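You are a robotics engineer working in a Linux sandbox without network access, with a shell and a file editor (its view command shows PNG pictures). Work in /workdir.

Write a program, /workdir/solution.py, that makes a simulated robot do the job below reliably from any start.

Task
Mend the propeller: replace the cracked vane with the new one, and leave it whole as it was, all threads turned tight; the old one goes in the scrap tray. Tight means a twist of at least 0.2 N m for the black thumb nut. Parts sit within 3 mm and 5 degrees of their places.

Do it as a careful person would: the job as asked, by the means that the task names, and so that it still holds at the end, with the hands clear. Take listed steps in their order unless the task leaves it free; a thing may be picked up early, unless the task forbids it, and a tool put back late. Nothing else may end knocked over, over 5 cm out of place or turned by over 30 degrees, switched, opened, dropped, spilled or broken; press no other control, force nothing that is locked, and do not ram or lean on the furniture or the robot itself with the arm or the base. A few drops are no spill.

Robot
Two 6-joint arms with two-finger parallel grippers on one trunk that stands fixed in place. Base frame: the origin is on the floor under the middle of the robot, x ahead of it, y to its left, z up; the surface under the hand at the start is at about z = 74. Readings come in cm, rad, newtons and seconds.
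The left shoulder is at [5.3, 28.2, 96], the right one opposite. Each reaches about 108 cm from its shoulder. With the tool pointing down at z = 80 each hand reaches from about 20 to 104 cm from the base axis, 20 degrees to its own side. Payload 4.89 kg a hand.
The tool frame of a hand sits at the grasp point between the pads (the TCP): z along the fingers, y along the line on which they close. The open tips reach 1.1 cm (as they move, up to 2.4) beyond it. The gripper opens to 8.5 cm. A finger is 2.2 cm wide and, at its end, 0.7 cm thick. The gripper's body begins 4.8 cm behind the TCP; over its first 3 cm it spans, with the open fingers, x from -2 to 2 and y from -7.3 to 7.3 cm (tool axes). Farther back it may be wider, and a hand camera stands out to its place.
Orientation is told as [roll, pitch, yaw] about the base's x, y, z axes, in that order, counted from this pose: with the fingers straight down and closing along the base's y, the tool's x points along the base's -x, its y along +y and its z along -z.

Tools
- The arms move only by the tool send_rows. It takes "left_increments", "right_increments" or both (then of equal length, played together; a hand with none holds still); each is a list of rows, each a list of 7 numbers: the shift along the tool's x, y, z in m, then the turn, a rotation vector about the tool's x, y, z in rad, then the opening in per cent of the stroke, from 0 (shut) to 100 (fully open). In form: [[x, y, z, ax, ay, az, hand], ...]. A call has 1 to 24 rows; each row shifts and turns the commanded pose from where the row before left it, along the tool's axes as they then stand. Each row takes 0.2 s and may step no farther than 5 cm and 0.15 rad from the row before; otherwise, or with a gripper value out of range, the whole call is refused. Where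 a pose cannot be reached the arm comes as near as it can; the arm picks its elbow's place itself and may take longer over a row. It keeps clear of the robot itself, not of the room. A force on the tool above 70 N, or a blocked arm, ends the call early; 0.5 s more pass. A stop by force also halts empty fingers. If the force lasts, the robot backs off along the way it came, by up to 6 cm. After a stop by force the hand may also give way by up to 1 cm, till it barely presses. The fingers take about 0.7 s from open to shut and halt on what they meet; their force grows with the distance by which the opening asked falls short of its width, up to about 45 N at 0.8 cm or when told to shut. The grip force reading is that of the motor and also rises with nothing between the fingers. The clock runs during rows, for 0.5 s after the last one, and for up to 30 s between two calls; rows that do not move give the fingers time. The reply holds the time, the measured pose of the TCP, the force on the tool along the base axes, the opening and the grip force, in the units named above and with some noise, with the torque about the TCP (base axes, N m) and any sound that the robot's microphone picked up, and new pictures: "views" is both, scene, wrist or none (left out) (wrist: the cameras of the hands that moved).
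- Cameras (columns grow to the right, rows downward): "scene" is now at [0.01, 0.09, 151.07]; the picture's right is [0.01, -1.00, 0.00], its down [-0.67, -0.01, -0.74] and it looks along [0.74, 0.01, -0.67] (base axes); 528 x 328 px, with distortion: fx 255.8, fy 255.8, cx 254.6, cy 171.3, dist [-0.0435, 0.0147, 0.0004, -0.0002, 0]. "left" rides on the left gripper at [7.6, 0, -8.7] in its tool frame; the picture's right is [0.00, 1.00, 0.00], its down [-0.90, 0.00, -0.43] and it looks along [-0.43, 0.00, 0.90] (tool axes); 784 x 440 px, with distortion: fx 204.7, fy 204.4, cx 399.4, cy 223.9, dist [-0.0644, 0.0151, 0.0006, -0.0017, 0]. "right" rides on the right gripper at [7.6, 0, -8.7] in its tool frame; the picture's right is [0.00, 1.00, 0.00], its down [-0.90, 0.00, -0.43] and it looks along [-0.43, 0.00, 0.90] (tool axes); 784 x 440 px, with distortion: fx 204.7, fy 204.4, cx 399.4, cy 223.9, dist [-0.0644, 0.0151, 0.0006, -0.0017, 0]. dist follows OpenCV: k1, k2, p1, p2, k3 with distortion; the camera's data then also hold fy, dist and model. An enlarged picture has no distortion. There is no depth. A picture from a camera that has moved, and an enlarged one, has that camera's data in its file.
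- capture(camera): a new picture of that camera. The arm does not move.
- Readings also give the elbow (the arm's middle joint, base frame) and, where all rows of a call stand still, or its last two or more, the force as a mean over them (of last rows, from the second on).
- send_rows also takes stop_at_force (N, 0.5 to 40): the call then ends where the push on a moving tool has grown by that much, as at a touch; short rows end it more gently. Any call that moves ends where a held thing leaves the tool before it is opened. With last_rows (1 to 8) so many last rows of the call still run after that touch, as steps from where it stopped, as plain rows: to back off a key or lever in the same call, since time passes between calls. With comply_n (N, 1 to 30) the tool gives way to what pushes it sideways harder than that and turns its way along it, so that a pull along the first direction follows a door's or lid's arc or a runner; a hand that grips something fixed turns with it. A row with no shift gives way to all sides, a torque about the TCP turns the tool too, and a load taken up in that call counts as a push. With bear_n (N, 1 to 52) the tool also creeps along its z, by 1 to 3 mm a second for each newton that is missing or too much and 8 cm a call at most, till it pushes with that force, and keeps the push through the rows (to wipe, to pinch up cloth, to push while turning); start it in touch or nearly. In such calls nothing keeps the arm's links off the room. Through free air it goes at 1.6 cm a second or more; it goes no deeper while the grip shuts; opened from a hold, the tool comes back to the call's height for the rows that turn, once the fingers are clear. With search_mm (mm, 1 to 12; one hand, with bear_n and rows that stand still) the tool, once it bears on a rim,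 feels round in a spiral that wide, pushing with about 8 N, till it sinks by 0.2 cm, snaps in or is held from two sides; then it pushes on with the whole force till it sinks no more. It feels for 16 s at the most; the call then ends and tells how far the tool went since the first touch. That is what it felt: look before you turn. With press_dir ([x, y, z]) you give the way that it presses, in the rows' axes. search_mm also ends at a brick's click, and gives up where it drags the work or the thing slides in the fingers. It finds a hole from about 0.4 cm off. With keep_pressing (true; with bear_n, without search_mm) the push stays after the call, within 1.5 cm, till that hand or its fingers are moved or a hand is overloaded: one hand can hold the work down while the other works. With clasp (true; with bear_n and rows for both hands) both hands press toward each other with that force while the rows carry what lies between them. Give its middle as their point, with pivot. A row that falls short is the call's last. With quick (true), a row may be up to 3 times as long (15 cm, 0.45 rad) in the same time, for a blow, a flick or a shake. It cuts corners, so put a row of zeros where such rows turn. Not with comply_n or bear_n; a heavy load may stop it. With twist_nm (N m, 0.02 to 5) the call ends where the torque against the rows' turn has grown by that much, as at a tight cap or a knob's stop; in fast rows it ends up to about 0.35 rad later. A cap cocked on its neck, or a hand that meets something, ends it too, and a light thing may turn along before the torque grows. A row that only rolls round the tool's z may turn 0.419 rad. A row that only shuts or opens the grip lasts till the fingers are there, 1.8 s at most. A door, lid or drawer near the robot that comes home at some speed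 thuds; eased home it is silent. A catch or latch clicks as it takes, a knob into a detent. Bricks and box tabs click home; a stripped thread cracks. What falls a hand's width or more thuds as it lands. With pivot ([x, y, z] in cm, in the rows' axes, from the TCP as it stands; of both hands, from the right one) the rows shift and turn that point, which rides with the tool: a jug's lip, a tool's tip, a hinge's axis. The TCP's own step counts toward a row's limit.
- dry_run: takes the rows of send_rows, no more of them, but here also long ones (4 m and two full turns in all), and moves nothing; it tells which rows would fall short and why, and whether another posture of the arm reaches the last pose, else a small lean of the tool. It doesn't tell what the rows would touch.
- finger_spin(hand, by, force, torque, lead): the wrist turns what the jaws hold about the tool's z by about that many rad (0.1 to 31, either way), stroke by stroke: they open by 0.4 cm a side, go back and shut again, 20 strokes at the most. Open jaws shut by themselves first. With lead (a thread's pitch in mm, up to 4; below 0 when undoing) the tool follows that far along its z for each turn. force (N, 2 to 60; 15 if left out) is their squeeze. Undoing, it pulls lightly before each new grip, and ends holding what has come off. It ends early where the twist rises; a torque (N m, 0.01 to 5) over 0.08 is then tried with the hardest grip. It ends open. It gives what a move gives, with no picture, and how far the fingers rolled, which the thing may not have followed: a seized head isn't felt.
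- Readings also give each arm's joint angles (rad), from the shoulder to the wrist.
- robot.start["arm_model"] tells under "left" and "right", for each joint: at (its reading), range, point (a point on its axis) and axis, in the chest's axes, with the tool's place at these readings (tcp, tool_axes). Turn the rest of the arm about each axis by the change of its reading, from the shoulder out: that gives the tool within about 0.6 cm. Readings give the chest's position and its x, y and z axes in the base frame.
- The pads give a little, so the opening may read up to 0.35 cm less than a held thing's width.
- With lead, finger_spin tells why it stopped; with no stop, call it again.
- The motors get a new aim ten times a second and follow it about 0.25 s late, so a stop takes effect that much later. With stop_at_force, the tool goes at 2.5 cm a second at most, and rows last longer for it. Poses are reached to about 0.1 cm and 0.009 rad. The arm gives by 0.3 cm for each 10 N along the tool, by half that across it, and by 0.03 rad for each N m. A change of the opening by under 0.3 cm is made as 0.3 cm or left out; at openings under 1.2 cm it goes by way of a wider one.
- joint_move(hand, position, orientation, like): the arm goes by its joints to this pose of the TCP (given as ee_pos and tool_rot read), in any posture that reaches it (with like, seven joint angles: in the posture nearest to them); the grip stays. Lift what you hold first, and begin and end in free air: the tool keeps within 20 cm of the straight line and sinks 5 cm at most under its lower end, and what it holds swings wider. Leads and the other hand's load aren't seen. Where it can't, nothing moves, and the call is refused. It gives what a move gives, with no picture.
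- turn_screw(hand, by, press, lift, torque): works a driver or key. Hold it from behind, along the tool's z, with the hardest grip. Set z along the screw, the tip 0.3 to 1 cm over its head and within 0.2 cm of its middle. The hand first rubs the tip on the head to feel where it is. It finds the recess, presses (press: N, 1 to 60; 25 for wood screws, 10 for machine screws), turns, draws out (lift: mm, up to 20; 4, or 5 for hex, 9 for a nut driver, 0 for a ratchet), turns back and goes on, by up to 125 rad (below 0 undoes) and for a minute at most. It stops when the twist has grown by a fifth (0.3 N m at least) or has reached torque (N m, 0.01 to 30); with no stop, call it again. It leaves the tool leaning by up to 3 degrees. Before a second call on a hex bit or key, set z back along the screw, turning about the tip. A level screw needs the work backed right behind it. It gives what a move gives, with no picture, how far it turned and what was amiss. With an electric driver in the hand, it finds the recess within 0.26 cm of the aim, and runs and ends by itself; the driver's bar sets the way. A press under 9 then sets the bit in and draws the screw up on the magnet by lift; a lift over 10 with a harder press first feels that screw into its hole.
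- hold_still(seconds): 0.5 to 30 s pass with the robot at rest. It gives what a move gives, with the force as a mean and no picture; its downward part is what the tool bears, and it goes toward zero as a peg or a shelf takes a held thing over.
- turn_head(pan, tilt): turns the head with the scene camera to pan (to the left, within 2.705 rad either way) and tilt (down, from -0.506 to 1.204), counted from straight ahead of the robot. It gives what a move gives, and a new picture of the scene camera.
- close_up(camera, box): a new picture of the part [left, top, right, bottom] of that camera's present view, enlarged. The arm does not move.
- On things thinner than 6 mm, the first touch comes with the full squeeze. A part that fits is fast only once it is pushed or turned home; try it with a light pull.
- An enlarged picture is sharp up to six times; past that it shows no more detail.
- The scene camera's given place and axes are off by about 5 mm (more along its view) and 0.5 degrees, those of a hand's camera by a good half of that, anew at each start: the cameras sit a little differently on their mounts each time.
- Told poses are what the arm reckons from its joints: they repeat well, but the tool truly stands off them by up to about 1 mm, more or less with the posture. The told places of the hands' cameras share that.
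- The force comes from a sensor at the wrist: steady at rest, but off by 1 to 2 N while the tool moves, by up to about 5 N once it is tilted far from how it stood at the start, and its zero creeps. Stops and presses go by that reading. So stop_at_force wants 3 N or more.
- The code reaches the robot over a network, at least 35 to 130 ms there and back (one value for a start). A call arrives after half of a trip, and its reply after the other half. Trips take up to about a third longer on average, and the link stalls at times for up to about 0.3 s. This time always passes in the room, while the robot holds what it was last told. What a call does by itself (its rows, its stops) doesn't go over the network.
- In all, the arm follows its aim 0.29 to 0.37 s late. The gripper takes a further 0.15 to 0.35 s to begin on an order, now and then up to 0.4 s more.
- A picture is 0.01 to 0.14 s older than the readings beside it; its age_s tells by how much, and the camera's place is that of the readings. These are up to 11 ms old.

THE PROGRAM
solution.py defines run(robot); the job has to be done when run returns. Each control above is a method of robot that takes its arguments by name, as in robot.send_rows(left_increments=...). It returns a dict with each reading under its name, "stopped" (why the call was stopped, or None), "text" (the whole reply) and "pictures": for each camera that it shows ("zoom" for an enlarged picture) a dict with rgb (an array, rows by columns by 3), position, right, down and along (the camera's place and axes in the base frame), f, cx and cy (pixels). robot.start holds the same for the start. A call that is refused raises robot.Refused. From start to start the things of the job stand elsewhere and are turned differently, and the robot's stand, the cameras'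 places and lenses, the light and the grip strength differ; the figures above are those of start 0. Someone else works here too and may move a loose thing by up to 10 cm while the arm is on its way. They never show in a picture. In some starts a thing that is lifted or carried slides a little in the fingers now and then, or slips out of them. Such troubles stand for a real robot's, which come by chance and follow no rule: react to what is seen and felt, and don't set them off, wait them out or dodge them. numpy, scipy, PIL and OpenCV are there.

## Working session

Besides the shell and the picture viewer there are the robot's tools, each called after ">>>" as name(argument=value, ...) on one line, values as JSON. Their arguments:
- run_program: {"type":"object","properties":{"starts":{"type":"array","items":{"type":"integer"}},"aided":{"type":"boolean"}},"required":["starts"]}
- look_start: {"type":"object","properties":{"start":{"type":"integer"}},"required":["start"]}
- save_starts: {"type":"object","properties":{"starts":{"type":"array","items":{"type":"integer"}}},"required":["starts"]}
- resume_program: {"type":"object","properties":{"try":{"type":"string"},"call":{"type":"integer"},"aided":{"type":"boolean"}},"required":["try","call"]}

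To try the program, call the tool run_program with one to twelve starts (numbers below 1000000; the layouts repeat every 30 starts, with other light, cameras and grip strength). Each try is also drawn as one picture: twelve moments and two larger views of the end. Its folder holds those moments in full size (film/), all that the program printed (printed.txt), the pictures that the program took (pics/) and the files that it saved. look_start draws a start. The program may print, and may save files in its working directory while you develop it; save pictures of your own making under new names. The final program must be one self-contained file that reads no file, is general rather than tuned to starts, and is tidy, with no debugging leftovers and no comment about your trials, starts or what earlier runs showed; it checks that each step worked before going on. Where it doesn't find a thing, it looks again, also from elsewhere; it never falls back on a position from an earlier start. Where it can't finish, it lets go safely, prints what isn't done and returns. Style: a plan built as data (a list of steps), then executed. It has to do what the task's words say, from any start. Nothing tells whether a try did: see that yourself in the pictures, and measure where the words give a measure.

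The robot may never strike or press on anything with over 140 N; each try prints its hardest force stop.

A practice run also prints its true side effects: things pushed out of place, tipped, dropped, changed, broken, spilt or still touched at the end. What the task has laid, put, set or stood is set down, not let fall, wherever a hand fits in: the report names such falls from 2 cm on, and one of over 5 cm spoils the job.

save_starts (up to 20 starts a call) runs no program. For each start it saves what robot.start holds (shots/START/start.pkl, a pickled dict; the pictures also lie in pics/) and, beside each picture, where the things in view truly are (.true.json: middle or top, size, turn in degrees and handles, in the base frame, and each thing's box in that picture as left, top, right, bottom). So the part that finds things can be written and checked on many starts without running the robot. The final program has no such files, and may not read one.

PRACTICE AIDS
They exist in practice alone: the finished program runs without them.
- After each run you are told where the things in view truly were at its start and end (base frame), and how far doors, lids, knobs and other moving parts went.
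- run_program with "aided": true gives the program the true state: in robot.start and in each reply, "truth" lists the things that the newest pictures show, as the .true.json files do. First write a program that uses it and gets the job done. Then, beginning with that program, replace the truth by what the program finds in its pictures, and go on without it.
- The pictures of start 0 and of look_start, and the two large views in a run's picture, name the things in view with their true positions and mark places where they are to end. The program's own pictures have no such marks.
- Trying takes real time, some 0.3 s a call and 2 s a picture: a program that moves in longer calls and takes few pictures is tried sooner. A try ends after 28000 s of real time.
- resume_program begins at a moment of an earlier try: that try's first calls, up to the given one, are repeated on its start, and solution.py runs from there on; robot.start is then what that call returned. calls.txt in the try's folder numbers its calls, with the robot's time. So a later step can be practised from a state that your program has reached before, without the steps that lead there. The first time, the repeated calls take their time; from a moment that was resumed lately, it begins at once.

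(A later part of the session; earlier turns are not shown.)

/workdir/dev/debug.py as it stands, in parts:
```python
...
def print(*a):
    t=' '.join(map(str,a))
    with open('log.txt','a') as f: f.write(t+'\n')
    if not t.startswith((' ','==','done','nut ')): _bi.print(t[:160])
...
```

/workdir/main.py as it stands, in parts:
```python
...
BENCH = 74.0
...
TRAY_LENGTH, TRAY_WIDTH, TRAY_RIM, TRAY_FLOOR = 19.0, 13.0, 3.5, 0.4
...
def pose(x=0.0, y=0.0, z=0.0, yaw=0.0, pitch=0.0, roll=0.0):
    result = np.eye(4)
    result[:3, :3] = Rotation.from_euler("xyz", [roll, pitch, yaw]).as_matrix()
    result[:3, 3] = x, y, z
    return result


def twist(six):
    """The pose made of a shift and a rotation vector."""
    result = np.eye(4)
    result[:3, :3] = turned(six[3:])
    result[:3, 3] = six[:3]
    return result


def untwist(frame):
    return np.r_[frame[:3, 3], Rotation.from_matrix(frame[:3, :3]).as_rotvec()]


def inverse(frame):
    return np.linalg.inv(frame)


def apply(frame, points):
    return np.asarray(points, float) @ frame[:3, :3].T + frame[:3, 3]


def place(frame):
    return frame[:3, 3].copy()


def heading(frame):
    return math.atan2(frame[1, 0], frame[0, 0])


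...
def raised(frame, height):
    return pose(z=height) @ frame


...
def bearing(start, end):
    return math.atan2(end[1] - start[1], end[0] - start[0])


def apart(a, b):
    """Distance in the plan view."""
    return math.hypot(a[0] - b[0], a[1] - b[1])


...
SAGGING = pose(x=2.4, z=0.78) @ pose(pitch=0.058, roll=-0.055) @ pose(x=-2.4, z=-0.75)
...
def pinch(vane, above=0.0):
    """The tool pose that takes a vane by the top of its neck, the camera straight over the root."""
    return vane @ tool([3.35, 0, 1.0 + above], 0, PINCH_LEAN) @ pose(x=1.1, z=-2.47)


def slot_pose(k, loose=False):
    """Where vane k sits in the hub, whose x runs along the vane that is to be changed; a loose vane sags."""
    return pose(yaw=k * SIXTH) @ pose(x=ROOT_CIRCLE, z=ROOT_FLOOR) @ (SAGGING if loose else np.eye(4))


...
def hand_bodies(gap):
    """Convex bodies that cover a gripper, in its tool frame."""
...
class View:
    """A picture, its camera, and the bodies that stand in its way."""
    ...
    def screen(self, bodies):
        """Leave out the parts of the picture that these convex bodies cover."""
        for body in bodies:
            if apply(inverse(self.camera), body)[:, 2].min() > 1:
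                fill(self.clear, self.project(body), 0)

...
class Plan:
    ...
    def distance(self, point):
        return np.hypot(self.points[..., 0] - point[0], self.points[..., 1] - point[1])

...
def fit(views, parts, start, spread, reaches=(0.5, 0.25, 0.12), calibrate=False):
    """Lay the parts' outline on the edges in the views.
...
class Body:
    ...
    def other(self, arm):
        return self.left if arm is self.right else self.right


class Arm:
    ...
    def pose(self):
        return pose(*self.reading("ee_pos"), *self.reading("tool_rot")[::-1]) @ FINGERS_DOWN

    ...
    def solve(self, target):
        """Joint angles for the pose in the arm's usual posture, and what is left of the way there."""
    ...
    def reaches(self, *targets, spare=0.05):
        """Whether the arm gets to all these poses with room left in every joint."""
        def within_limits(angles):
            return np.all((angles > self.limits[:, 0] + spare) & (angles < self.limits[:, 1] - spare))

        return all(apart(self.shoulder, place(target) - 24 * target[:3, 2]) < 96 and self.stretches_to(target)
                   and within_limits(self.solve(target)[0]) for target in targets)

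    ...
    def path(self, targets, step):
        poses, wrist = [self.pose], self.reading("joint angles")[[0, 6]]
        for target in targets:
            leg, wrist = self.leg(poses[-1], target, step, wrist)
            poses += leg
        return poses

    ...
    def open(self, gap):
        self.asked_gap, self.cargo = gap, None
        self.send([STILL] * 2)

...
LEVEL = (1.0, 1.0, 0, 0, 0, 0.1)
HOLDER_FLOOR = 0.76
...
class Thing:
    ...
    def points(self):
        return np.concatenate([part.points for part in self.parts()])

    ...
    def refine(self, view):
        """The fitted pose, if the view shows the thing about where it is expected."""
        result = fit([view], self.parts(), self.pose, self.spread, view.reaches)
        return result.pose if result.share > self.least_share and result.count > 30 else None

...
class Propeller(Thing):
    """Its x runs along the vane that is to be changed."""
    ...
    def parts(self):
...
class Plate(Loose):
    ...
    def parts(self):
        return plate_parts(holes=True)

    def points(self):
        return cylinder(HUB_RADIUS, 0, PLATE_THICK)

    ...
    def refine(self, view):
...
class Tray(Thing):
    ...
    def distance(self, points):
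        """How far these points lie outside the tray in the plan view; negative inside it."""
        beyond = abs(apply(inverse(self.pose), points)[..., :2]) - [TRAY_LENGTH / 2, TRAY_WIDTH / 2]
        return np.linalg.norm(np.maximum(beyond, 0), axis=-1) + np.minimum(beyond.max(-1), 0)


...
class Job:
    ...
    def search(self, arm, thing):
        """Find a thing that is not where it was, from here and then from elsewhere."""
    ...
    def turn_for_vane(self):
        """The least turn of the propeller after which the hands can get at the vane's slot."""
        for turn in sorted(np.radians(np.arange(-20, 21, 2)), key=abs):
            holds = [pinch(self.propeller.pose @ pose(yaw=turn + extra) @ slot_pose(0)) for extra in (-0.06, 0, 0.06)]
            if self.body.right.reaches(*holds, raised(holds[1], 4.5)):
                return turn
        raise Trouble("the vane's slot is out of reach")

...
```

View /workdir/runs/028_start41/film.png

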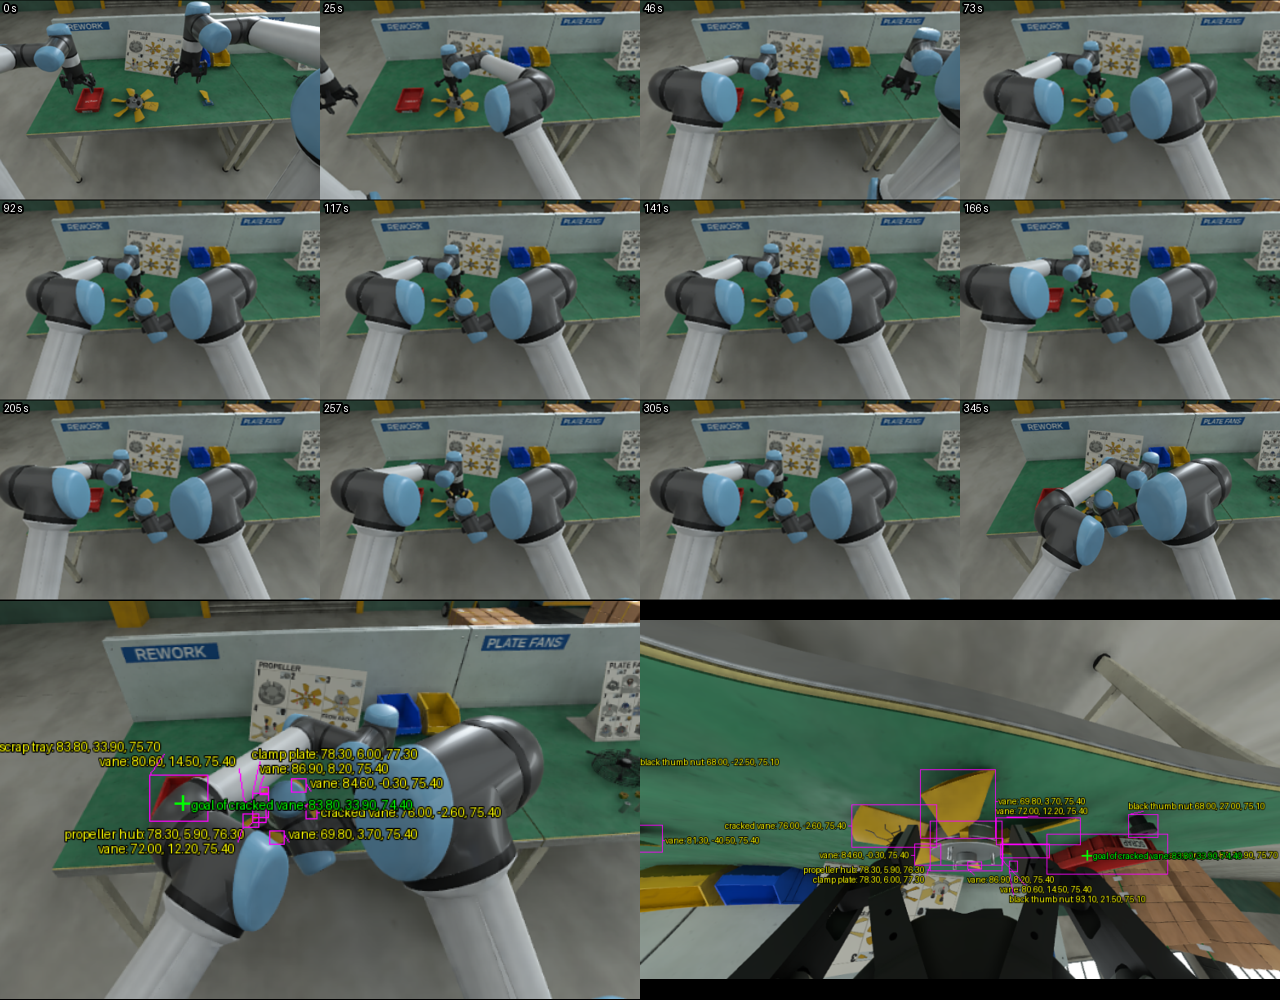

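```bash
cd /workdir && ls runs/028_start56/pics | head -40; cat dev/pic.py; sed -n 15,26p runs/028_start56/calls.txt | cut -c1-200; grep -h "calibrate" runs/028_start*/log.txt | grep -v "sh 0.44" | cut -c1-160
```

```text
000_left.json
000_left.png
000_right.json
000_right.png
000_scene.json
000_scene.png
003_right.json
003_right.png
004_left.json
004_left.png
009_zoom.json
009_zoom.png
011_zoom.json
011_zoom.png
012_zoom.json
012_zoom.png
013_zoom.json
013_zoom.png
014_zoom.json
014_zoom.png
015_zoom.json
015_zoom.png
016_zoom.json
016_zoom.png
020_zoom.json
020_zoom.png
023_zoom.json
023_zoom.png
025_zoom.json
025_zoom.png
028_zoom.json
028_zoom.png
032_zoom.json
032_zoom.png
034_zoom.json
034_zoom.png
037_zoom.json
037_zoom.png
039_zoom.json
039_zoom.png
"""python dev/pic.py RUN call call ... -> /tmp/m.png"""
import sys,glob,os
from PIL import Image
run=sys.argv[1]
calls=[l.split() for l in open(f'runs/{run}/calls.txt')]
pc=[int(c[0]) for c in calls if c[-1] in('capture','close_up')]
fs=sorted(glob.glob(f'runs/{run}/pics/*.png'),key=lambda f:int(os.path.basename(f).split('_')[0]))
fs=[f for f in fs if not os.path.basename(f).startswith('000')]
pc=pc[-len(fs):]
ims=[Image.open(fs[pc.index(int(n))]) for n in sys.argv[2:]]
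print(len(fs),len(pc),[fs[pc.index(int(n))] for n in sys.argv[2:]])
w,h=ims[0].size; cols=2 if len(ims)>1 else 1
M=Image.new('RGB',(cols*w,(len(ims)+cols-1)//cols*h))
for k,i in enumerate(ims): M.paste(i,((k%cols)*w,(k//cols)*h))
M.save('/tmp/m.png')
15 21.6 s send_rows
16 26.2 s send_rows
17 26.3 s close_up
18 27.8 s send_rows
19 27.9 s close_up
20 31.3 s send_rows
21 31.4 s close_up
22 34.9 s send_rows
23 35.0 s close_up
24 43.5 s send_rows
25 44.5 s send_rows
26 44.6 s close_up
    #23 t32 fit calibrate: [78.54, 5.63, 74.0, -107.5, 0.0, 0.0] sh 0.96 n 1669 corr [0.1162, 0.0782, -0.4263, 0.0003, 0.0006, -0.0005]
    #33 t53 fit calibrate: [78.53, 5.72, 74.0, -107.6, 0.0, 0.0] sh 0.97 n 1626 corr [-0.1508, 0.0993, 0.2727, 0.0017, 0.0044, 0.0024]
    #23 t33 fit calibrate: [84.29, 5.21, 74.0, -119.2, 0.0, 0.0] sh 0.96 n 1582 corr [0.0584, 0.1283, 0.4206, -0.0001, -0.0016, 0.004]
    #33 t54 fit calibrate: [84.29, 5.2, 74.0, -118.9, 0.0, 0.0] sh 0.96 n 1622 corr [-0.2124, -0.1522, 0.1175, 0.0051, -0.0017, -0.0016]
    #23 t34 fit calibrate: [91.03, -16.99, 74.0, -148.2, 0.0, 0.0] sh 0.95 n 1759 corr [-0.2299, 0.0727, 0.5643, -0.0008, -0.0001, 0.0009]
    #32 t52 fit calibrate: [91.0, -17.07, 74.0, -148.4, 0.0, 0.0] sh 0.97 n 1626 corr [0.0317, 0.0231, -0.2033, 0.0052, 0.0027, 0.0014]
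    #23 t32 fit calibrate: [80.09, 12.59, 74.0, -107.8, 0.0, 0.0] sh 0.95 n 1566 corr [0.2598, -0.1591, 0.4735, 0.0064, -0.0022, 0.0005]
    #33 t53 fit calibrate: [80.11, 12.64, 74.0, -108.0, 0.0, 0.0] sh 0.97 n 1635 corr [-0.0784, 0.0002, 0.1496, -0.006, 0.0029, 0.0061]
    #23 t33 fit calibrate: [83.82, 4.57, 74.0, -93.3, 0.0, 0.0] sh 0.95 n 1655 corr [0.1428, 0.1816, -0.087, 0.001, 0.0025, 0.0019]
    #33 t53 fit calibrate: [83.79, 4.66, 74.0, -93.2, 0.0, 0.0] sh 0.96 n 1626 corr [0.0925, -0.076, 0.3052, -0.0008, 0.0008, -0.0006]
    #23 t34 fit calibrate: [81.06, 0.86, 74.0, -122.9, 0.0, 0.0] sh 0.96 n 1656 corr [0.1498, 0.1551, -0.5719, -0.0068, 0.0014, -0.0004]
    #33 t55 fit calibrate: [81.1, 0.96, 74.0, -123.3, 0.0, 0.0] sh 0.96 n 1679 corr [0.0426, 0.141, -0.3082, 0.0007, -0.0006, -0.0002]
    #23 t32 fit calibrate: [77.3, 7.1, 74.0, 152.5, 0.0, 0.0] sh 0.97 n 1696 corr [0.0732, 0.1988, -0.5796, -0.0041, 0.0092, 0.0027]
    #33 t53 fit calibrate: [77.32, 7.14, 74.0, 152.7, 0.0, 0.0] sh 0.96 n 1610 corr [0.0325, 0.0509, 0.4754, 0.0056, -0.0009, -0.0008]
    #23 t35 fit calibrate: [79.92, 0.62, 74.0, 163.0, 0.0, 0.0] sh 0.96 n 1639 corr [-0.0099, -0.3495, 0.0372, -0.0034, 0.0044, 0.0015]
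    #33 t56 fit calibrate: [79.88, 0.59, 74.0, 163.2, 0.0, 0.0] sh 0.96 n 1622 corr [0.0649, 0.049, 0.2566, -0.0043, -0.0026, -0.0044]
    #23 t34 fit calibrate: [85.45, 5.04, 74.0, -120.1, 0.0, 0.0] sh 0.95 n 1609 corr [0.1507, -0.4007, -0.215, -0.0055, -0.0027, -0.0017]
    #33 t54 fit calibrate: [85.5, 5.01, 74.0, -120.4, 0.0, 0.0] sh 0.96 n 1617 corr [-0.1025, -0.2083, 0.2371, -0.0021, -0.0008, -0.0001]
    #23 t35 fit calibrate: [87.19, -21.89, 74.0, -133.3, 0.0, 0.0] sh 0.95 n 1825 corr [-0.22, 0.2233, -0.0227, 0.0023, 0.0026, -0.0088]
    #32 t53 fit calibrate: [87.17, -22.08, 74.0, -134.5, 0.0, 0.0] sh 0.97 n 1607 corr [0.1178, 0.1555, 0.2136, 0.0003, -0.0006, 0.0014]
    #23 t36 fit calibrate: [83.79, -23.19, 74.0, -147.0, 0.0, 0.0] sh 0.94 n 1730 corr [-0.2851, 0.3033, 0.5047, -0.0051, 0.0035, -0.0006]
    #32 t56 fit calibrate: [83.82, -23.22, 74.0, -146.8, 0.0, 0.0] sh 0.97 n 1604 corr [0.1007, 0.2614, 0.1484, 0.0007, 0.0001, -0.0033]
```

```bash
cd /workdir && for s in 50 57; do echo "--- $s"; awk '/== step 10/,/== step 11/' runs/028_start$s/log.txt | grep -v "settle" | cut -c1-200; done; echo --- 59; awk '/== step 13/,/== step 14/' runs/028_start59/log.txt | grep -v "settle" | cut -c1-200
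```

```text
--- 50
== step 10 put the cracked vane in the scrap tray  (call 152, t 373, cpu 14)
    #158 t388 fit refine:propeller [79.87, 0.51, 74.0, 164.4, 0.0, 0.0] sh 0.99 n 670
    #160 t389 fit refine:cracked vane [77.4, 1.24, 74.87, 164.2, 0.0, 0.0] sh 1.00 n 70
    #167 t401 fit gauge_vane: [74.36, 2.03, 78.21, 164.0, 3.3, -3.3] sh 0.85 n 39
put the cracked vane in the scrap tray: there is no free place on the bench
setting down: there is no free place on the bench
      #170 t404 STOP stopped in row 6 (right hand): the force on the tool changed by as much as was asked [73.97, 2.02, 79.74] F[-0.2, 0.7, -0.1]
    make_out 0.90 [77.39, 1.26, 76.42, 164.1, 14.9, -21.2]
    make_out 0.89 [77.4, 1.28, 76.47, 164.1, 15.2, -20.8]
  LOC #190 cracked vane True mid [71.3, 2.7, 75.6] tilt 26 r 8.8 cpu 8 | None
  GRIP ([73.72, 1.47, 79.15, -18.0, -26.5, 10.1], 1.1, 1.3, 0.46)
      load -0.08
      load 0.45
      #204 t484 STOP stopped in row 14 (left hand): the force on the tool changed by as much as was asked [81.51, 54.82, 77.88] F[-1.3, -0.4, 1.5]
    make_out 0.94 [83.34, 56.91, 74.72, -139.0, 6.6, -22.9]
    make_out 1.00 [83.35, 56.89, 74.7, -139.1, 6.6, -21.4]
  LOC #220 cracked vane True mid [78.8, 52.5, 74.7] tilt 22 r 52.1 cpu 7 | None
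    #223 t530 fit refine:cracked vane [83.37, 56.9, 74.6, -138.8, 0.0, 0.0] sh 1.00 n 72
    #229 t540 fit gauge_vane: [81.33, 54.33, 77.65, -138.8, 6.0, -21.2] sh 0.84 n 38
    #232 t548 fit refine:scrap tray [76.14, 33.71, 74.0, 173.6, 0.0, 0.0] sh 0.97 n 30
      #234 t553 STOP stopped in row 12 (left hand): the force on the tool changed by as much as was asked [73.33, 33.98, 78.48] F[-1.1, -1.0, 1.2]
    #238 t558 fit refine:scrap tray [76.63, 33.61, 74.0, 173.5, 0.0, 0.0] sh 0.81 n 70
    #239 match cracked vane 0.77 [69.96, 34.28, 74.0, -6.0]
done: put the cracked vane in the scrap tray
== step 11 fit the new vane  (call 239, t 558, cpu 36)
--- 57
== step 10 put the cracked vane in the scrap tray  (call 160, t 386, cpu 15)
    #162 t390 fit refine:propeller [84.15, 5.55, 74.0, -118.8, 0.0, 0.0] sh 0.99 n 662
    #164 t392 fit refine:cracked vane [82.87, 3.29, 74.87, -119.2, 0.0, 0.0] sh 1.00 n 70
    #171 t404 fit gauge_vane: [81.4, 0.54, 78.18, -118.7, 3.3, -3.0] sh 0.85 n 39
    #175 t414 fit refine:scrap tray [75.78, 36.56, 74.0, 29.6, 0.0, 0.0] sh 0.97 n 33
      #177 t419 STOP stopped in row 12 (left hand): the force on the tool changed by as much as was asked [78.32, 37.94, 78.57] F[-0.1, 0.9, 2.1]
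    #181 t428 fit refine:scrap tray [75.15, 36.06, 74.0, 29.6, 0.0, 0.0] sh 0.54 n 68
put the cracked vane in the scrap tray: the cracked vane is not seen in the tray
    make_out 0.94 [81.05, 39.72, 75.1, -150.2, 7.0, -21.5]
    make_out 0.95 [81.05, 39.74, 75.09, -150.3, 7.0, -21.5]
  LOC #194 cracked vane True mid [75.7, 36.4, 75.1] tilt 23 r 31.9 cpu 5 | None
done: put the cracked vane in the scrap tray
== step 11 fit the new vane  (call 194, t 452, cpu 23)
--- 59
== step 13 put nut 1 on its stud  (call 219, t 511, cpu 21)
    #221 t515 fit refine:thumb nut [94.56, -42.99, 74.0, 153.6, 0.0, 0.0] sh 0.99 n 68
put nut 1 on its stud: the fingers shut to 0.0 cm instead of 2.4
    make_out 0.99 [94.16, -35.48, 74.01, -1.1, -0.8, -0.7]
    make_out 1.00 [94.18, -35.45, 74.04, -0.5, 0.1, -0.2]
  LOC #242 thumb nut True mid [94.2, -35.4, 75.2] tilt 0 r 16.1 cpu 10 | None
  GRIP ([94.18, -35.45, 77.68, 90.0, 0.0, 0.0], 2.44, 0.0, 0.6)
      load 0.67
      load 1.34
      #256 t586 STOP stopped in row 12 (right hand): the force on the tool changed by as much as was asked [94.5, -43.09, 77.59] F[0.4, 0.0, -0.3]
    make_out 0.98 [94.55, -43.04, 73.97, 0.5, -0.9, -0.2]
    make_out 1.00 [94.54, -43.06, 74.01, -0.6, -0.4, -0.1]
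  LOC #273 thumb nut True mid [94.5, -43.1, 75.1] tilt 0 r 22.6 cpu 11 | None
    #275 t627 fit refine:thumb nut [94.53, -43.03, 74.0, -0.6, 0.0, 0.0] sh 1.00 n 67
    #281 t640 fit refine:propeller [83.52, -23.38, 74.0, -145.7, 0.0, 0.0] sh 0.93 n 315
    #282 t640 fit gauge_nut: [84.83, -20.09, 80.99, 64.5, 0.1, -0.1] sh 1.00 n 47
    #287 t648 fit refine:propeller [83.49, -23.33, 74.0, -145.5, 0.0, 0.0] sh 0.93 n 343
    #288 t648 fit measure_nut: [85.14, -19.93, 77.6, 64.5, 0.0, 0.0] sh 1.00 n 66
done: put nut 1 on its stud
== step 14 run nut 1 down  (call 288, t 648, cpu 46)
```

```bash
cd /workdir && python dev/pic.py 028_start56 17 19 21 23; cat runs/028_start56/pics/023_zoom.json; echo; cat runs/028_start56/pics/025_zoom.json; echo; cat runs/028_start56/pics/028_zoom.json
```

```text
41 41 ['runs/028_start56/pics/020_zoom.png', 'runs/028_start56/pics/023_zoom.png', 'runs/028_start56/pics/025_zoom.png', 'runs/028_start56/pics/028_zoom.png']
{"position": [84.86, 2.48, 92.32], "right": [0.8644, -0.5027, -0.0028], "down": [-0.454, -0.7831, 0.4249], "along": [-0.2159, -0.3661, -0.9052], "f": 499.6, "cx": 349.4, "cy": 221.7, "age_s": 0.041}
{"position": [73.94, -1.12, 96.23], "right": [0.3891, 0.9212, 0.0013], "down": [0.8296, -0.351, 0.4344], "along": [0.4006, -0.168, -0.9007], "f": 622.0, "cx": 394.9, "cy": 243.9, "age_s": 0.021}
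{"position": [79.01, -11.47, 92.31], "right": [-0.9636, 0.2675, 0.0], "down": [0.2415, 0.8696, 0.4308], "along": [0.1152, 0.4151, -0.9024], "f": 494.8, "cx": 425.6, "cy": 234.7, "age_s": 0.045}
```

View /tmp/m.png

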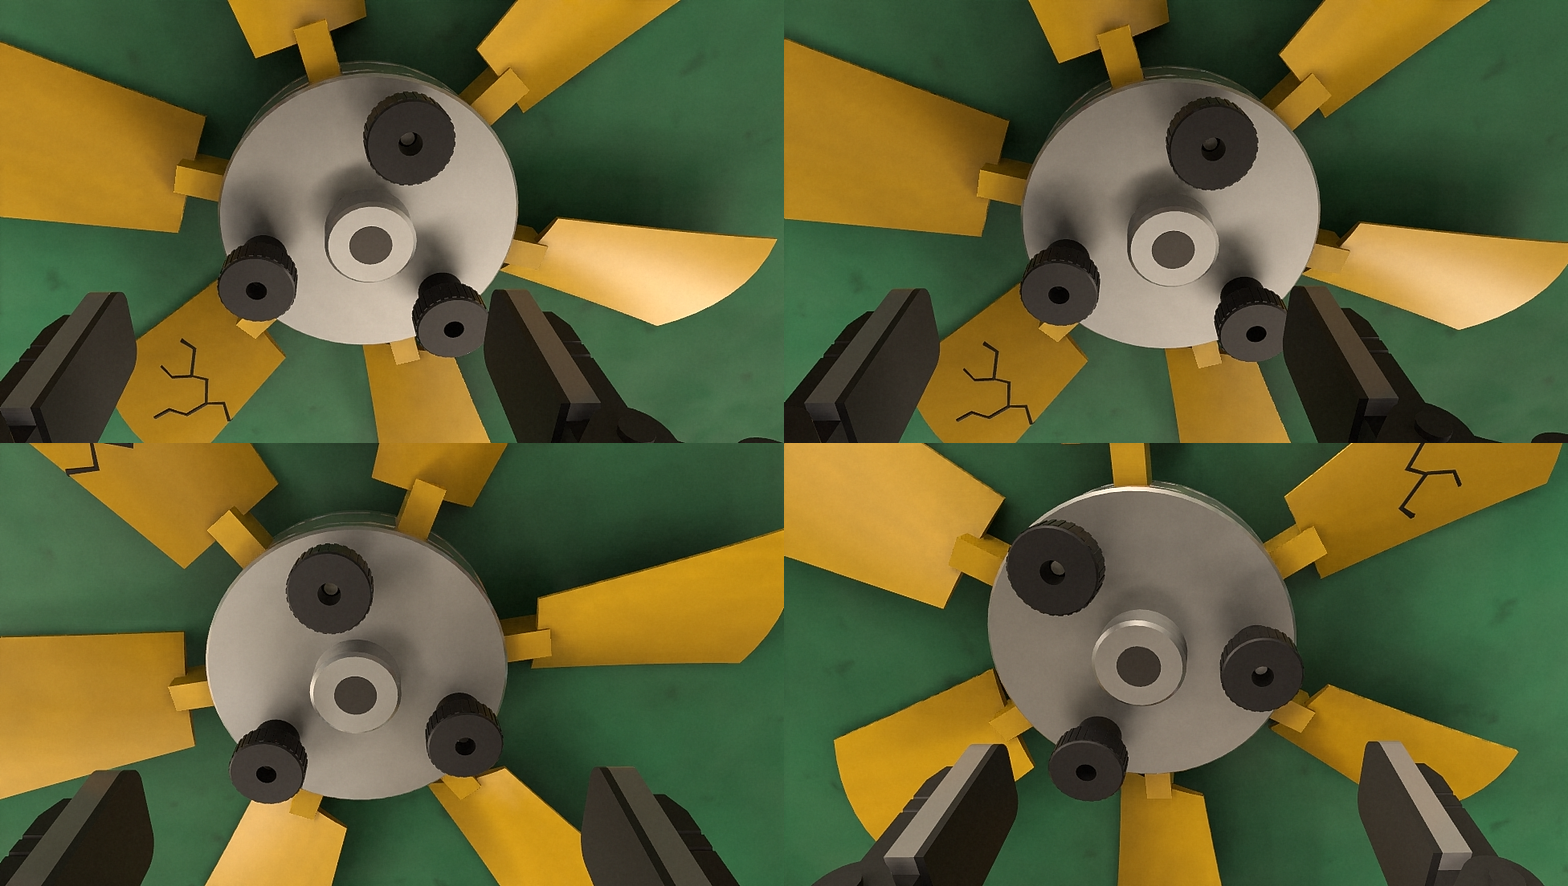

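```bash
cd /workdir && cat > dev/t13.py <<'EOF'
import sys,json,pickle,glob,os
sys.path.insert(0,'.')
from main import *
from PIL import Image
def load(run,n):
    f=f'runs/{run}/pics/{n:03d}_zoom'; d=json.load(open(f+'.json')); d['rgb']=np.array(Image.open(f+'.png').convert('RGB')); return d
st=pickle.load(open('runs/028_start56/state02.pkl','rb'))
P=Propeller(); P.__dict__.update(st['job']['propeller'][2])
pics=[load('028_start56',n) for n in (23,25,28)]
def views(err):
    vs=[]
    for p in pics:
        v=View(p); v.told=v.told@err; v.camera=v.told
        tool_=v.told@inverse(err)@inverse(MOUNT)
        v.screen([apply(tool_,b) for b in hand_bodies(8.53)]); vs.append(v)
    return vs
MOUNT=np.eye(4); MOUNT[:3]=np.c_[[0,1,0],[-0.9,0,-0.434],[-0.434,0,0.9],[7.6,0,-8.7]]
rng=np.random.default_rng(0)
for t in range(10):
    err=twist(np.r_[rng.normal(size=3)*0.25,rng.normal(size=3)*0.005]*(t>0))
    vs=views(err); home=P.pose
    one=P.refine(vs[0])
    if one is None: print('none'); continue
    a=fit(views(err),P.parts(),one,LEVEL,(0.7,0.35,0.18,0.1),calibrate=True)
    singles=[P.refine(v) for v in views(err)]
    P.pose=one; singles=[P.refine(v) for v in views(err)]; P.pose=home
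    b=fit(views(err),P.parts(),home,LEVEL,(1.2,0.7,0.35,0.18,0.1),calibrate=True)
    c=fit(views(err),P.parts(),one,LEVEL,(1.8,1.2,0.7,0.35,0.18,0.1),calibrate=True)
    print(place(one)[:2].round(2),[None if s is None else place(s)[:2].round(1).tolist() for s in singles],'%.2f %.2f %.2f'%(a.share,b.share,c.share),place(c.pose)[:2].round(2),untwist(err@c.correction).round(3))
EOF
python dev/t13.py
```

```text
[82.08 -4.74] [[82.1, -4.7], [81.8, -5.8], [82.9, -5.9]] 0.45 0.95 0.95 [82.4 -5.4] [ 0.47   0.214  0.113 -0.009  0.008  0.   ]
[82.14 -5.22] [[82.1, -5.2], [82.2, -5.7], [82.7, -5.5]] 0.96 0.96 0.96 [82.4 -5.4] [ 0.491  0.214  0.114 -0.009  0.007  0.002]
[81.55 -4.45] [[81.5, -4.4], None, None] 0.39 0.95 0.95 [82.4  -5.39] [ 0.459  0.212  0.11  -0.009  0.009 -0.001]
[82.04 -4.91] [[82.0, -4.9], [81.9, -5.8], [82.9, -5.8]] 0.59 0.95 0.95 [82.4 -5.4] [ 0.497  0.216  0.114 -0.009  0.007  0.003]
[82.19 -4.94] [[82.2, -4.9], [81.9, -5.7], [82.7, -5.8]] 0.96 0.96 0.96 [82.4 -5.4] [ 0.49   0.214  0.114 -0.009  0.007  0.003]
[81.92 -4.53] [[81.9, -4.5], [81.5, -6.0], None] 0.41 0.95 0.95 [82.4 -5.4] [ 0.473  0.214  0.112 -0.009  0.008  0.001]
[81.91 -4.46] [[81.9, -4.5], None, None] 0.42 0.95 0.95 [82.39 -5.41] [ 0.537  0.218  0.115 -0.009  0.004  0.008]
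[82.34 -5.19] [[82.3, -5.2], [82.2, -5.5], [82.5, -5.6]] 0.96 0.96 0.96 [82.39 -5.4 ] [ 0.518  0.217  0.115 -0.009  0.005  0.006]
[82.23 -5.39] [[82.2, -5.4], [82.4, -5.6], [82.6, -5.4]] 0.96 0.96 0.96 [82.4 -5.4] [ 0.503  0.215  0.115 -0.009  0.006  0.004]
[81.69 -4.57] [[81.7, -4.6], None, None] 0.42 0.95 0.95 [82.4  -5.39] [ 0.463  0.213  0.111 -0.009  0.009 -0.001]
```

```bash
cd /workdir && ls shots | tr '\n' ' '; ls shots/0 shots/0/pics; cat dev/t11.py; python - <<'EOF'
import json,glob
f=glob.glob('/workdir/shots/0/**/*scene.true.json',recursive=True)[0]
d=json.load(open(f)); print(type(d), str(d)[:700])
EOF
```

```text
0 1 10 11 12 13 14 15 16 17 18 19 2 20 21 22 23 24 25 26 27 28 29 3 4 5 6 7 8 9 shots/0:
pics
start.pkl

shots/0/pics:
000_left.json
000_left.png
000_left.true.json
000_right.json
000_right.png
000_right.true.json
000_scene.json
000_scene.png
000_scene.true.json
exec(open('/workdir/dev/loc.py').read())
import os
class R: pass
def job_for(f):
    r=R(); r.start=pickle.load(open(os.path.dirname(f)+'/state00.pkl','rb'))['start']; j=Job(r)
    w=pickle.load(open(os.path.dirname(f)+'/state05.pkl','rb'))['worker']; j.worker=getattr(j.body,w); return j
def show(T): return np.r_[T[:3,3].round(2),np.degrees(Rotation.from_matrix(T[:3,:3]).as_euler('xyz'))[::-1].round(1)].tolist()
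if __name__=='__main__':
  for f in sys.argv[1:]:
    f='runs/'+f+'.pkl'; d=load(f); th=d['thing']; th.pose=d['after']; j=job_for(f); t0=time.time()
    ob=surface([p for p,_ in d['known'] if apart(p.mean(0),th.centre)<26],0.25)
    for arm in j.arms:
      g,room=j.best_grip(arm,th,ob)
      if g is None: print(f[9:],arm.side,'NONE'); continue
      held=inverse(g.square)@th.pose
      print(f[9:],arm.side,show(g.hold@FINGERS_DOWN),g.width,round(g.drawback,2),'room %.2f'%room,'tilt %.0f->%.0f'%(np.degrees(tilt(th.pose)),np.degrees(tilt(levelled(held)@held))),'%.1fs'%(time.time()-t0))
<class 'dict'> {'time_s': 0.0, 'things': [{'name': 'propeller hub', 'centre': [85.8, -5.6, 76.3], 'size': [10.4, 10.4, 4.6], 'yaw': -124.0, 'tilt': 0, 'foot_top_z': [74.0, 78.6], 'box': [257, 170, 278, 180]}, {'name': 'vane', 'centre': [80.8, -12.9, 75.5], 'size': [12.4, 5.7, 2.6], 'yaw': -124.0, 'tilt': 0, 'foot_top_z': [74.2, 76.8], 'box': [278, 171, 301, 189]}, {'name': 'vane', 'centre': [89.6, -13.5, 75.5], 'size': [12.4, 5.7, 2.6], 'yaw': -64.0, 'tilt': 0, 'foot_top_z': [74.2, 76.8], 'box': [279, 156, 299, 170]}, {'name': 'vane', 'centre': [94.5, -6.2, 75.5], 'size': [12.4, 5.7, 2.6], 'yaw': -4.0, 'tilt': 0, 'foot_top_z': [74.2, 76.8], 'box': [264, 149, 276, 161]}, {'name': 'vane', 'centre': [90.7, 1.
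```

```bash
cd /workdir && cat > dev/lay.py <<'EOF'
import sys,json,pickle,glob,os,time
sys.path.insert(0,'/workdir')
from main import *
class R: pass
def layout(s):
    r=R(); r.start=pickle.load(open(f'/workdir/shots/{s}/start.pkl','rb')); j=Job(r)
    T={}
    for f in glob.glob(f'/workdir/shots/{s}/pics/*.true.json'):
        for t in json.load(open(f))['things']:
            if 'centre' in t: T[(t['name'],tuple(t['centre']))]=t
    T=list(T.values()); get=lambda n:[t for t in T if t['name']==n]
    hub=get('propeller hub'); cr=get('cracked vane'); tr=get('scrap tray')
    if not(hub and cr and tr): return None
    hub,cr,tr=hub[0],cr[0],tr[0]
    j.propeller.pose=j.home=pose(*hub['centre'][:2],BENCH,math.radians(cr['yaw']))
    j.tray.pose=pose(*tr['centre'][:2],BENCH,math.radians(tr['yaw']+90))
    nv=[t for t in get('vane') if apart(t['centre'],hub['centre'])>14]
    c=nv[0]['centre'] if nv else (81.3,-40.5)
    j.holder=pose(c[0]-6.2,c[1],BENCH); j.new_vane.pose=j.holder@pose(z=HOLDER_FLOOR)@SAGGING
    j.worker=min(j.arms,key=lambda a:apart(a.shoulder,j.propeller.centre)); j.helper=j.body.other(j.worker)
    return j
EOF
cat > dev/t14.py <<'EOF'
exec(open('/workdir/dev/lay.py').read())
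import main
for s in range(30):
    j=layout(s)
    if j is None: print(s,'?'); continue
    P=j.propeller; arm=j.worker
    pull=max(apart(arm.shoulder,P.centre)+3.8-89.8,0)
    P.pose=pose(*pull*pose(yaw=bearing(P.centre,arm.shoulder))[:3,0])@P.pose
    turn=j.turn_for_vane(); P.pose=P.pose@pose(yaw=turn)
    v=P.pose@slot_pose(0,True); out=[]
    for arm in j.arms:
        for rev in (0,math.pi):
            F=pose(yaw=rev)
            ok=arm.reaches(pinch(v)@F,pinch(v,4.5)@F,spare=0.09)
            n=0
            for x,y,yaw,end in itertools.product((0,-1.2,1.2),(0,-1.5,1.5),(0,-0.4,0.4),(0,math.pi)):
                rest=j.tray.pose@pose(x,y,TRAY_FLOOR+.35,yaw+end)@pose(x=-6.2); h=pinch(rest)@F
                if ok and j.tray.distance(apply(rest,j.old_vane.points())).max()<-1.5 and arm.reaches(raised(h,4.5),h,spare=.15): n+=1
            out.append('%s%s %s j6 %4.0f'%(arm.side[0],'rev' if rev else '   ',('%2d'%n if ok else '--'),np.degrees(arm.solve(pinch(v)@F)[0][5])))
    print('%2d'%s,j.worker.side[0],place(P.pose)[:2].round(0),'%4.0f'%np.degrees(heading(P.pose)),'turn %3.0f'%np.degrees(turn),place(j.tray.pose)[:2].round(0),' | '.join(out))
EOF
python dev/t14.py
```

```text
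 0 r [84. -6.]  176 turn   0 [84. 40.] r     0 j6 -158 | rrev  0 j6   22 | l    36 j6 -159 | lrev 36 j6   21
 1 r [ 83. -11.]  -89 turn   0 [80. 27.] r     0 j6   90 | rrev  0 j6  -90 | l    -- j6  -53 | lrev -- j6  127
 2 l [84. 13.] -174 turn   0 [84. 40.] r     0 j6 -157 | rrev  0 j6   23 | l    36 j6 -161 | lrev 36 j6   19
 3 r [82. -2.] -150 turn   6 [85. 32.] r     0 j6  168 | rrev  0 j6  -12 | l    36 j6 -121 | lrev 36 j6   59
 4 r [80. -4.] -102 turn   0 [80. 26.] r     0 j6  110 | rrev  0 j6  -70 | l    -- j6  -67 | lrev -- j6  113
 5 r [ 86. -12.]  179 turn  -2 [81. 20.] r     1 j6 -166 | rrev  2 j6   14 | l    30 j6 -152 | lrev 27 j6   28
 6 r [ 78. -15.] -128 turn   0 [88. 24.] r     0 j6  131 | rrev  0 j6  -49 | l    -- j6  -87 | lrev -- j6   93
 7 r [83. -5.] -175 turn   0 [84. 34.] r     0 j6 -167 | rrev  0 j6   13 | l    36 j6 -149 | lrev 36 j6   31
 8 r [ 88. -28.]  -94 turn   0 [88. 18.] r     0 j6   82 | rrev  0 j6  -98 | l    -- j6  -52 | lrev -- j6  128
 9 r [77.  0.] -144 turn   0 [80. 31.] r     0 j6  163 | rrev  0 j6  -17 | l    30 j6 -114 | lrev 27 j6   66
10 r [84. -6.] -153 turn   4 [83. 25.] r     0 j6  167 | rrev  0 j6  -13 | l    36 j6 -123 | lrev 36 j6   57
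11 l [78.  6.] -107 turn   0 [84. 34.] r     0 j6  124 | rrev  0 j6  -56 | l    33 j6  -77 | lrev 33 j6  103
12 l [84.  5.] -119 turn   0 [83. 39.] r     0 j6  137 | rrev  0 j6  -43 | l    33 j6  -92 | lrev 30 j6   88
13 r [ 89. -18.] -148 turn   0 [85. 18.] r     0 j6  152 | rrev  0 j6  -28 | l    -- j6 -113 | lrev -- j6   67
14 l [80. 13.] -108 turn   0 [76. 39.] r     0 j6  130 | rrev  0 j6  -50 | l    36 j6  -83 | lrev 36 j6   97
15 r [78. -6.] -174 turn  -6 [78. 28.] r     0 j6 -167 | rrev  0 j6   13 | l    33 j6 -146 | lrev 33 j6   35
16 ?
17 r [80. -9.] -146 turn   0 [87. 33.] r     0 j6  158 | rrev  0 j6  -22 | l    33 j6 -112 | lrev 30 j6   68
18 l [81.  1.] -123 turn   0 [82. 31.] r     0 j6  139 | rrev  0 j6  -41 | l    36 j6  -92 | lrev 36 j6   88
19 l [77.  7.]  152 turn   0 [75. 35.] r     0 j6 -119 | rrev  0 j6   61 | l    36 j6  167 | lrev 36 j6  -13
20 l [80.  1.]  163 turn   0 [77. 33.] r     0 j6 -137 | rrev  0 j6   43 | l    -- j6 -177 | lrev 27 j6    3
21 r [ 89. -20.] -162 turn   2 [93. 14.] r     0 j6  167 | rrev  0 j6  -13 | l    -- j6 -128 | lrev -- j6   52
22 l [82.  2.] -176 turn   0 [91. 35.] r     0 j6 -160 | rrev  0 j6   20 | l    16 j6 -155 | lrev 25 j6   26
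23 ?
24 r [ 81. -14.]  165 turn   0 [76. 16.] r    24 j6 -150 | rrev 23 j6   30 | l    36 j6 -165 | lrev 36 j6   14
25 ?
26 r [82. -5.] -174 turn -10 [81. 25.] r     0 j6 -168 | rrev  0 j6   12 | l    36 j6 -147 | lrev 36 j6   33
27 l [84.  6.] -120 turn   0 [76. 36.] r     0 j6  138 | rrev  0 j6  -42 | l    36 j6  -93 | lrev 36 j6   87
28 ?
29 r [ 84. -23.] -147 turn   0 [76.  9.] r    12 j6  146 | rrev 21 j6  -34 | l    -- j6 -107 | lrev -- j6   73
```

```bash
cd /workdir && python - <<'EOF'
import glob,pickle,re,collections
D=collections.defaultdict(list)
for f in sorted(glob.glob('runs/*/state01.pkl')):
    try: st=pickle.load(open(f,'rb'))
    except Exception as e: continue
    b=st['job'].get('bench')
    if b and 'open' in b[2]['colour'] and st['job'].get('holder') is not None: D[int(re.search(r'start(\d+)',f)[1])%30].append(f[5:16])
print(dict(sorted(D.items())))
EOF
cat dev/x_par.py; cat dev/inject.py; cat dev/mkresume.py
```

```text
{11: ['026_start11', '027_start11', '028_start41'], 12: ['026_start12', '027_start12', '028_start42'], 13: ['028_start43'], 14: ['026_start14', '027_start14', '028_start44'], 16: ['026_start16', '027_start16', '028_start46'], 18: ['028_start48'], 19: ['026_start19', '027_start19', '028_start49'], 20: ['028_start50'], 21: ['026_start21', '027_start21'], 22: ['027_start22'], 23: ['027_start23'], 24: ['027_start24'], 25: ['027_start25'], 26: ['028_start56'], 27: ['028_start57'], 28: ['028_start58'], 29: ['028_start59']}
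SEED,CHANCE,LAST,LIMIT=0,1.0,'tighten nut 1',2700

# ===== emulated slips =====
_INJ={'done':set(),'step':'','rng':None,'k':0}
_carry2=carry_out
def carry_out(job,step):
    _INJ['step']=step.title; _INJ['job']=job
    if _INJ['rng'] is None: _INJ['rng']=np.random.default_rng(int(abs(job.body.robot.start['right_ee_pos'][0]*1000))+SEED)
    _INJ['r']=_INJ['rng'].uniform(0,1); _INJ['on']=_INJ['rng'].uniform()<CHANCE
    if step.title==LAST: return False
    return _carry2(job,step)
_travel=Arm.travel
def _itravel(self,poses):
    key=_INJ['step']
    if self.cargo is not None and _INJ['on'] and key not in _INJ['done'] and len(poses)>4 and apart(place(poses[0]),place(poses[-1]))>5:
        th=self.cargo; hub=_INJ['job'].propeller.centre
        r=np.array([apart(apply(p@self.held,th.middle),hub) for p in poses])
        idx=np.nonzero(r<(16 if isinstance(th,Nut) else 20))[0]
        if isinstance(th,Vane) and _INJ['r']*10%1<0.25: idx=np.arange(len(poses))
        if len(idx):
            i=int(np.clip(idx[int(_INJ['r']*len(idx))],1,len(poses)-1)); _INJ['done'].add(key)
            rows=[]
            ps=poses[:i+3]
            for k,(a,b) in enumerate(zip(ps,ps[1:])):
                row=untwist(inverse(a)@b); rows.append([*map(float,row[:3]/100),*map(float,row[3:]),0.0 if k<i-2 else 100*(th.width+0.9)/FULL_GAP])
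            rows+=[[0.0]*6+[rows[-1][6]]]*2
            cut=max(0,len(rows)-20)
            for part in (rows[:cut][:24],rows[:cut][24:],rows[cut:]):
                if part: self.body.call('send_rows',**{self.side+'_increments':part})
            print('INJECT %s r=%.1f'%(th.name,r[i]))
            self.body.call('hold_still',seconds=1.0)
            self.send([STILL]*3); self.send([STILL]*3)
    return _travel(self,poses)
Arm.travel=_itravel
"""python dev/mkresume.py RUN STEP [LASTSTEP] -> dev/x_resume.py ; prints the call number"""
import sys,pickle,zlib,base64,numpy as np,os
run,step=sys.argv[1],int(sys.argv[2]); last=int(sys.argv[3]) if len(sys.argv)>3 else 99
root=run
while os.path.exists(f'runs/{root}/parent.txt'): root=open(f'runs/{root}/parent.txt').read().strip()
st=pickle.load(open(f'runs/{run}/state%02d.pkl'%step,'rb'))
s0=pickle.load(open(f'runs/{root}/state00.pkl','rb'))['start']
for p in s0['pictures'].values(): p['rgb']=np.zeros_like(p['rgb'])
st['start']=s0
b=pickle.load(open(f'runs/{root}/state01.pkl','rb'))['job']['bench']; b[2]['rgb']=None; st['job']['bench']=b
blob=base64.b85encode(zlib.compress(pickle.dumps(st))).decode()
open('dev/x_resume.py','w').write(f'''
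def run(robot):
    import zlib,base64
    st=_pk.loads(zlib.decompress(base64.b85decode({blob!r})))
    open('parent.txt','w').write({root!r})
    now=robot.start; robot.start=st['start']; job=Job(robot)
    def back(v):
        if isinstance(v,tuple) and v and isinstance(v[0],str) and v[0]=='obj':
            o=object.__new__(globals()[v[1]]); o.__dict__.update(v[2]); return o
        if isinstance(v,list): return [back(x) for x in v]
        return v
    job.__dict__.update({{k:back(v) for k,v in st['job'].items()}})
    if st['worker']: job.worker=getattr(job.body,st['worker']); job.helper=job.body.other(job.worker)
    for a in job.arms: a.__dict__.update(st['arms'][a.side])
    _S['n']=st['n']; job.body.call('hold_still',seconds=0.5)
    if 'hook' in globals(): return hook(job)
    for step in PLAN[{step}:{last}+1]:
        if not carry_out(job,step): print('Not done',step.title); return
    _pk.dump(_state(job)|dict(start=None),open('state%02d.pkl'%({last}+1),'wb'))
''')
print('call',st['n'])
```

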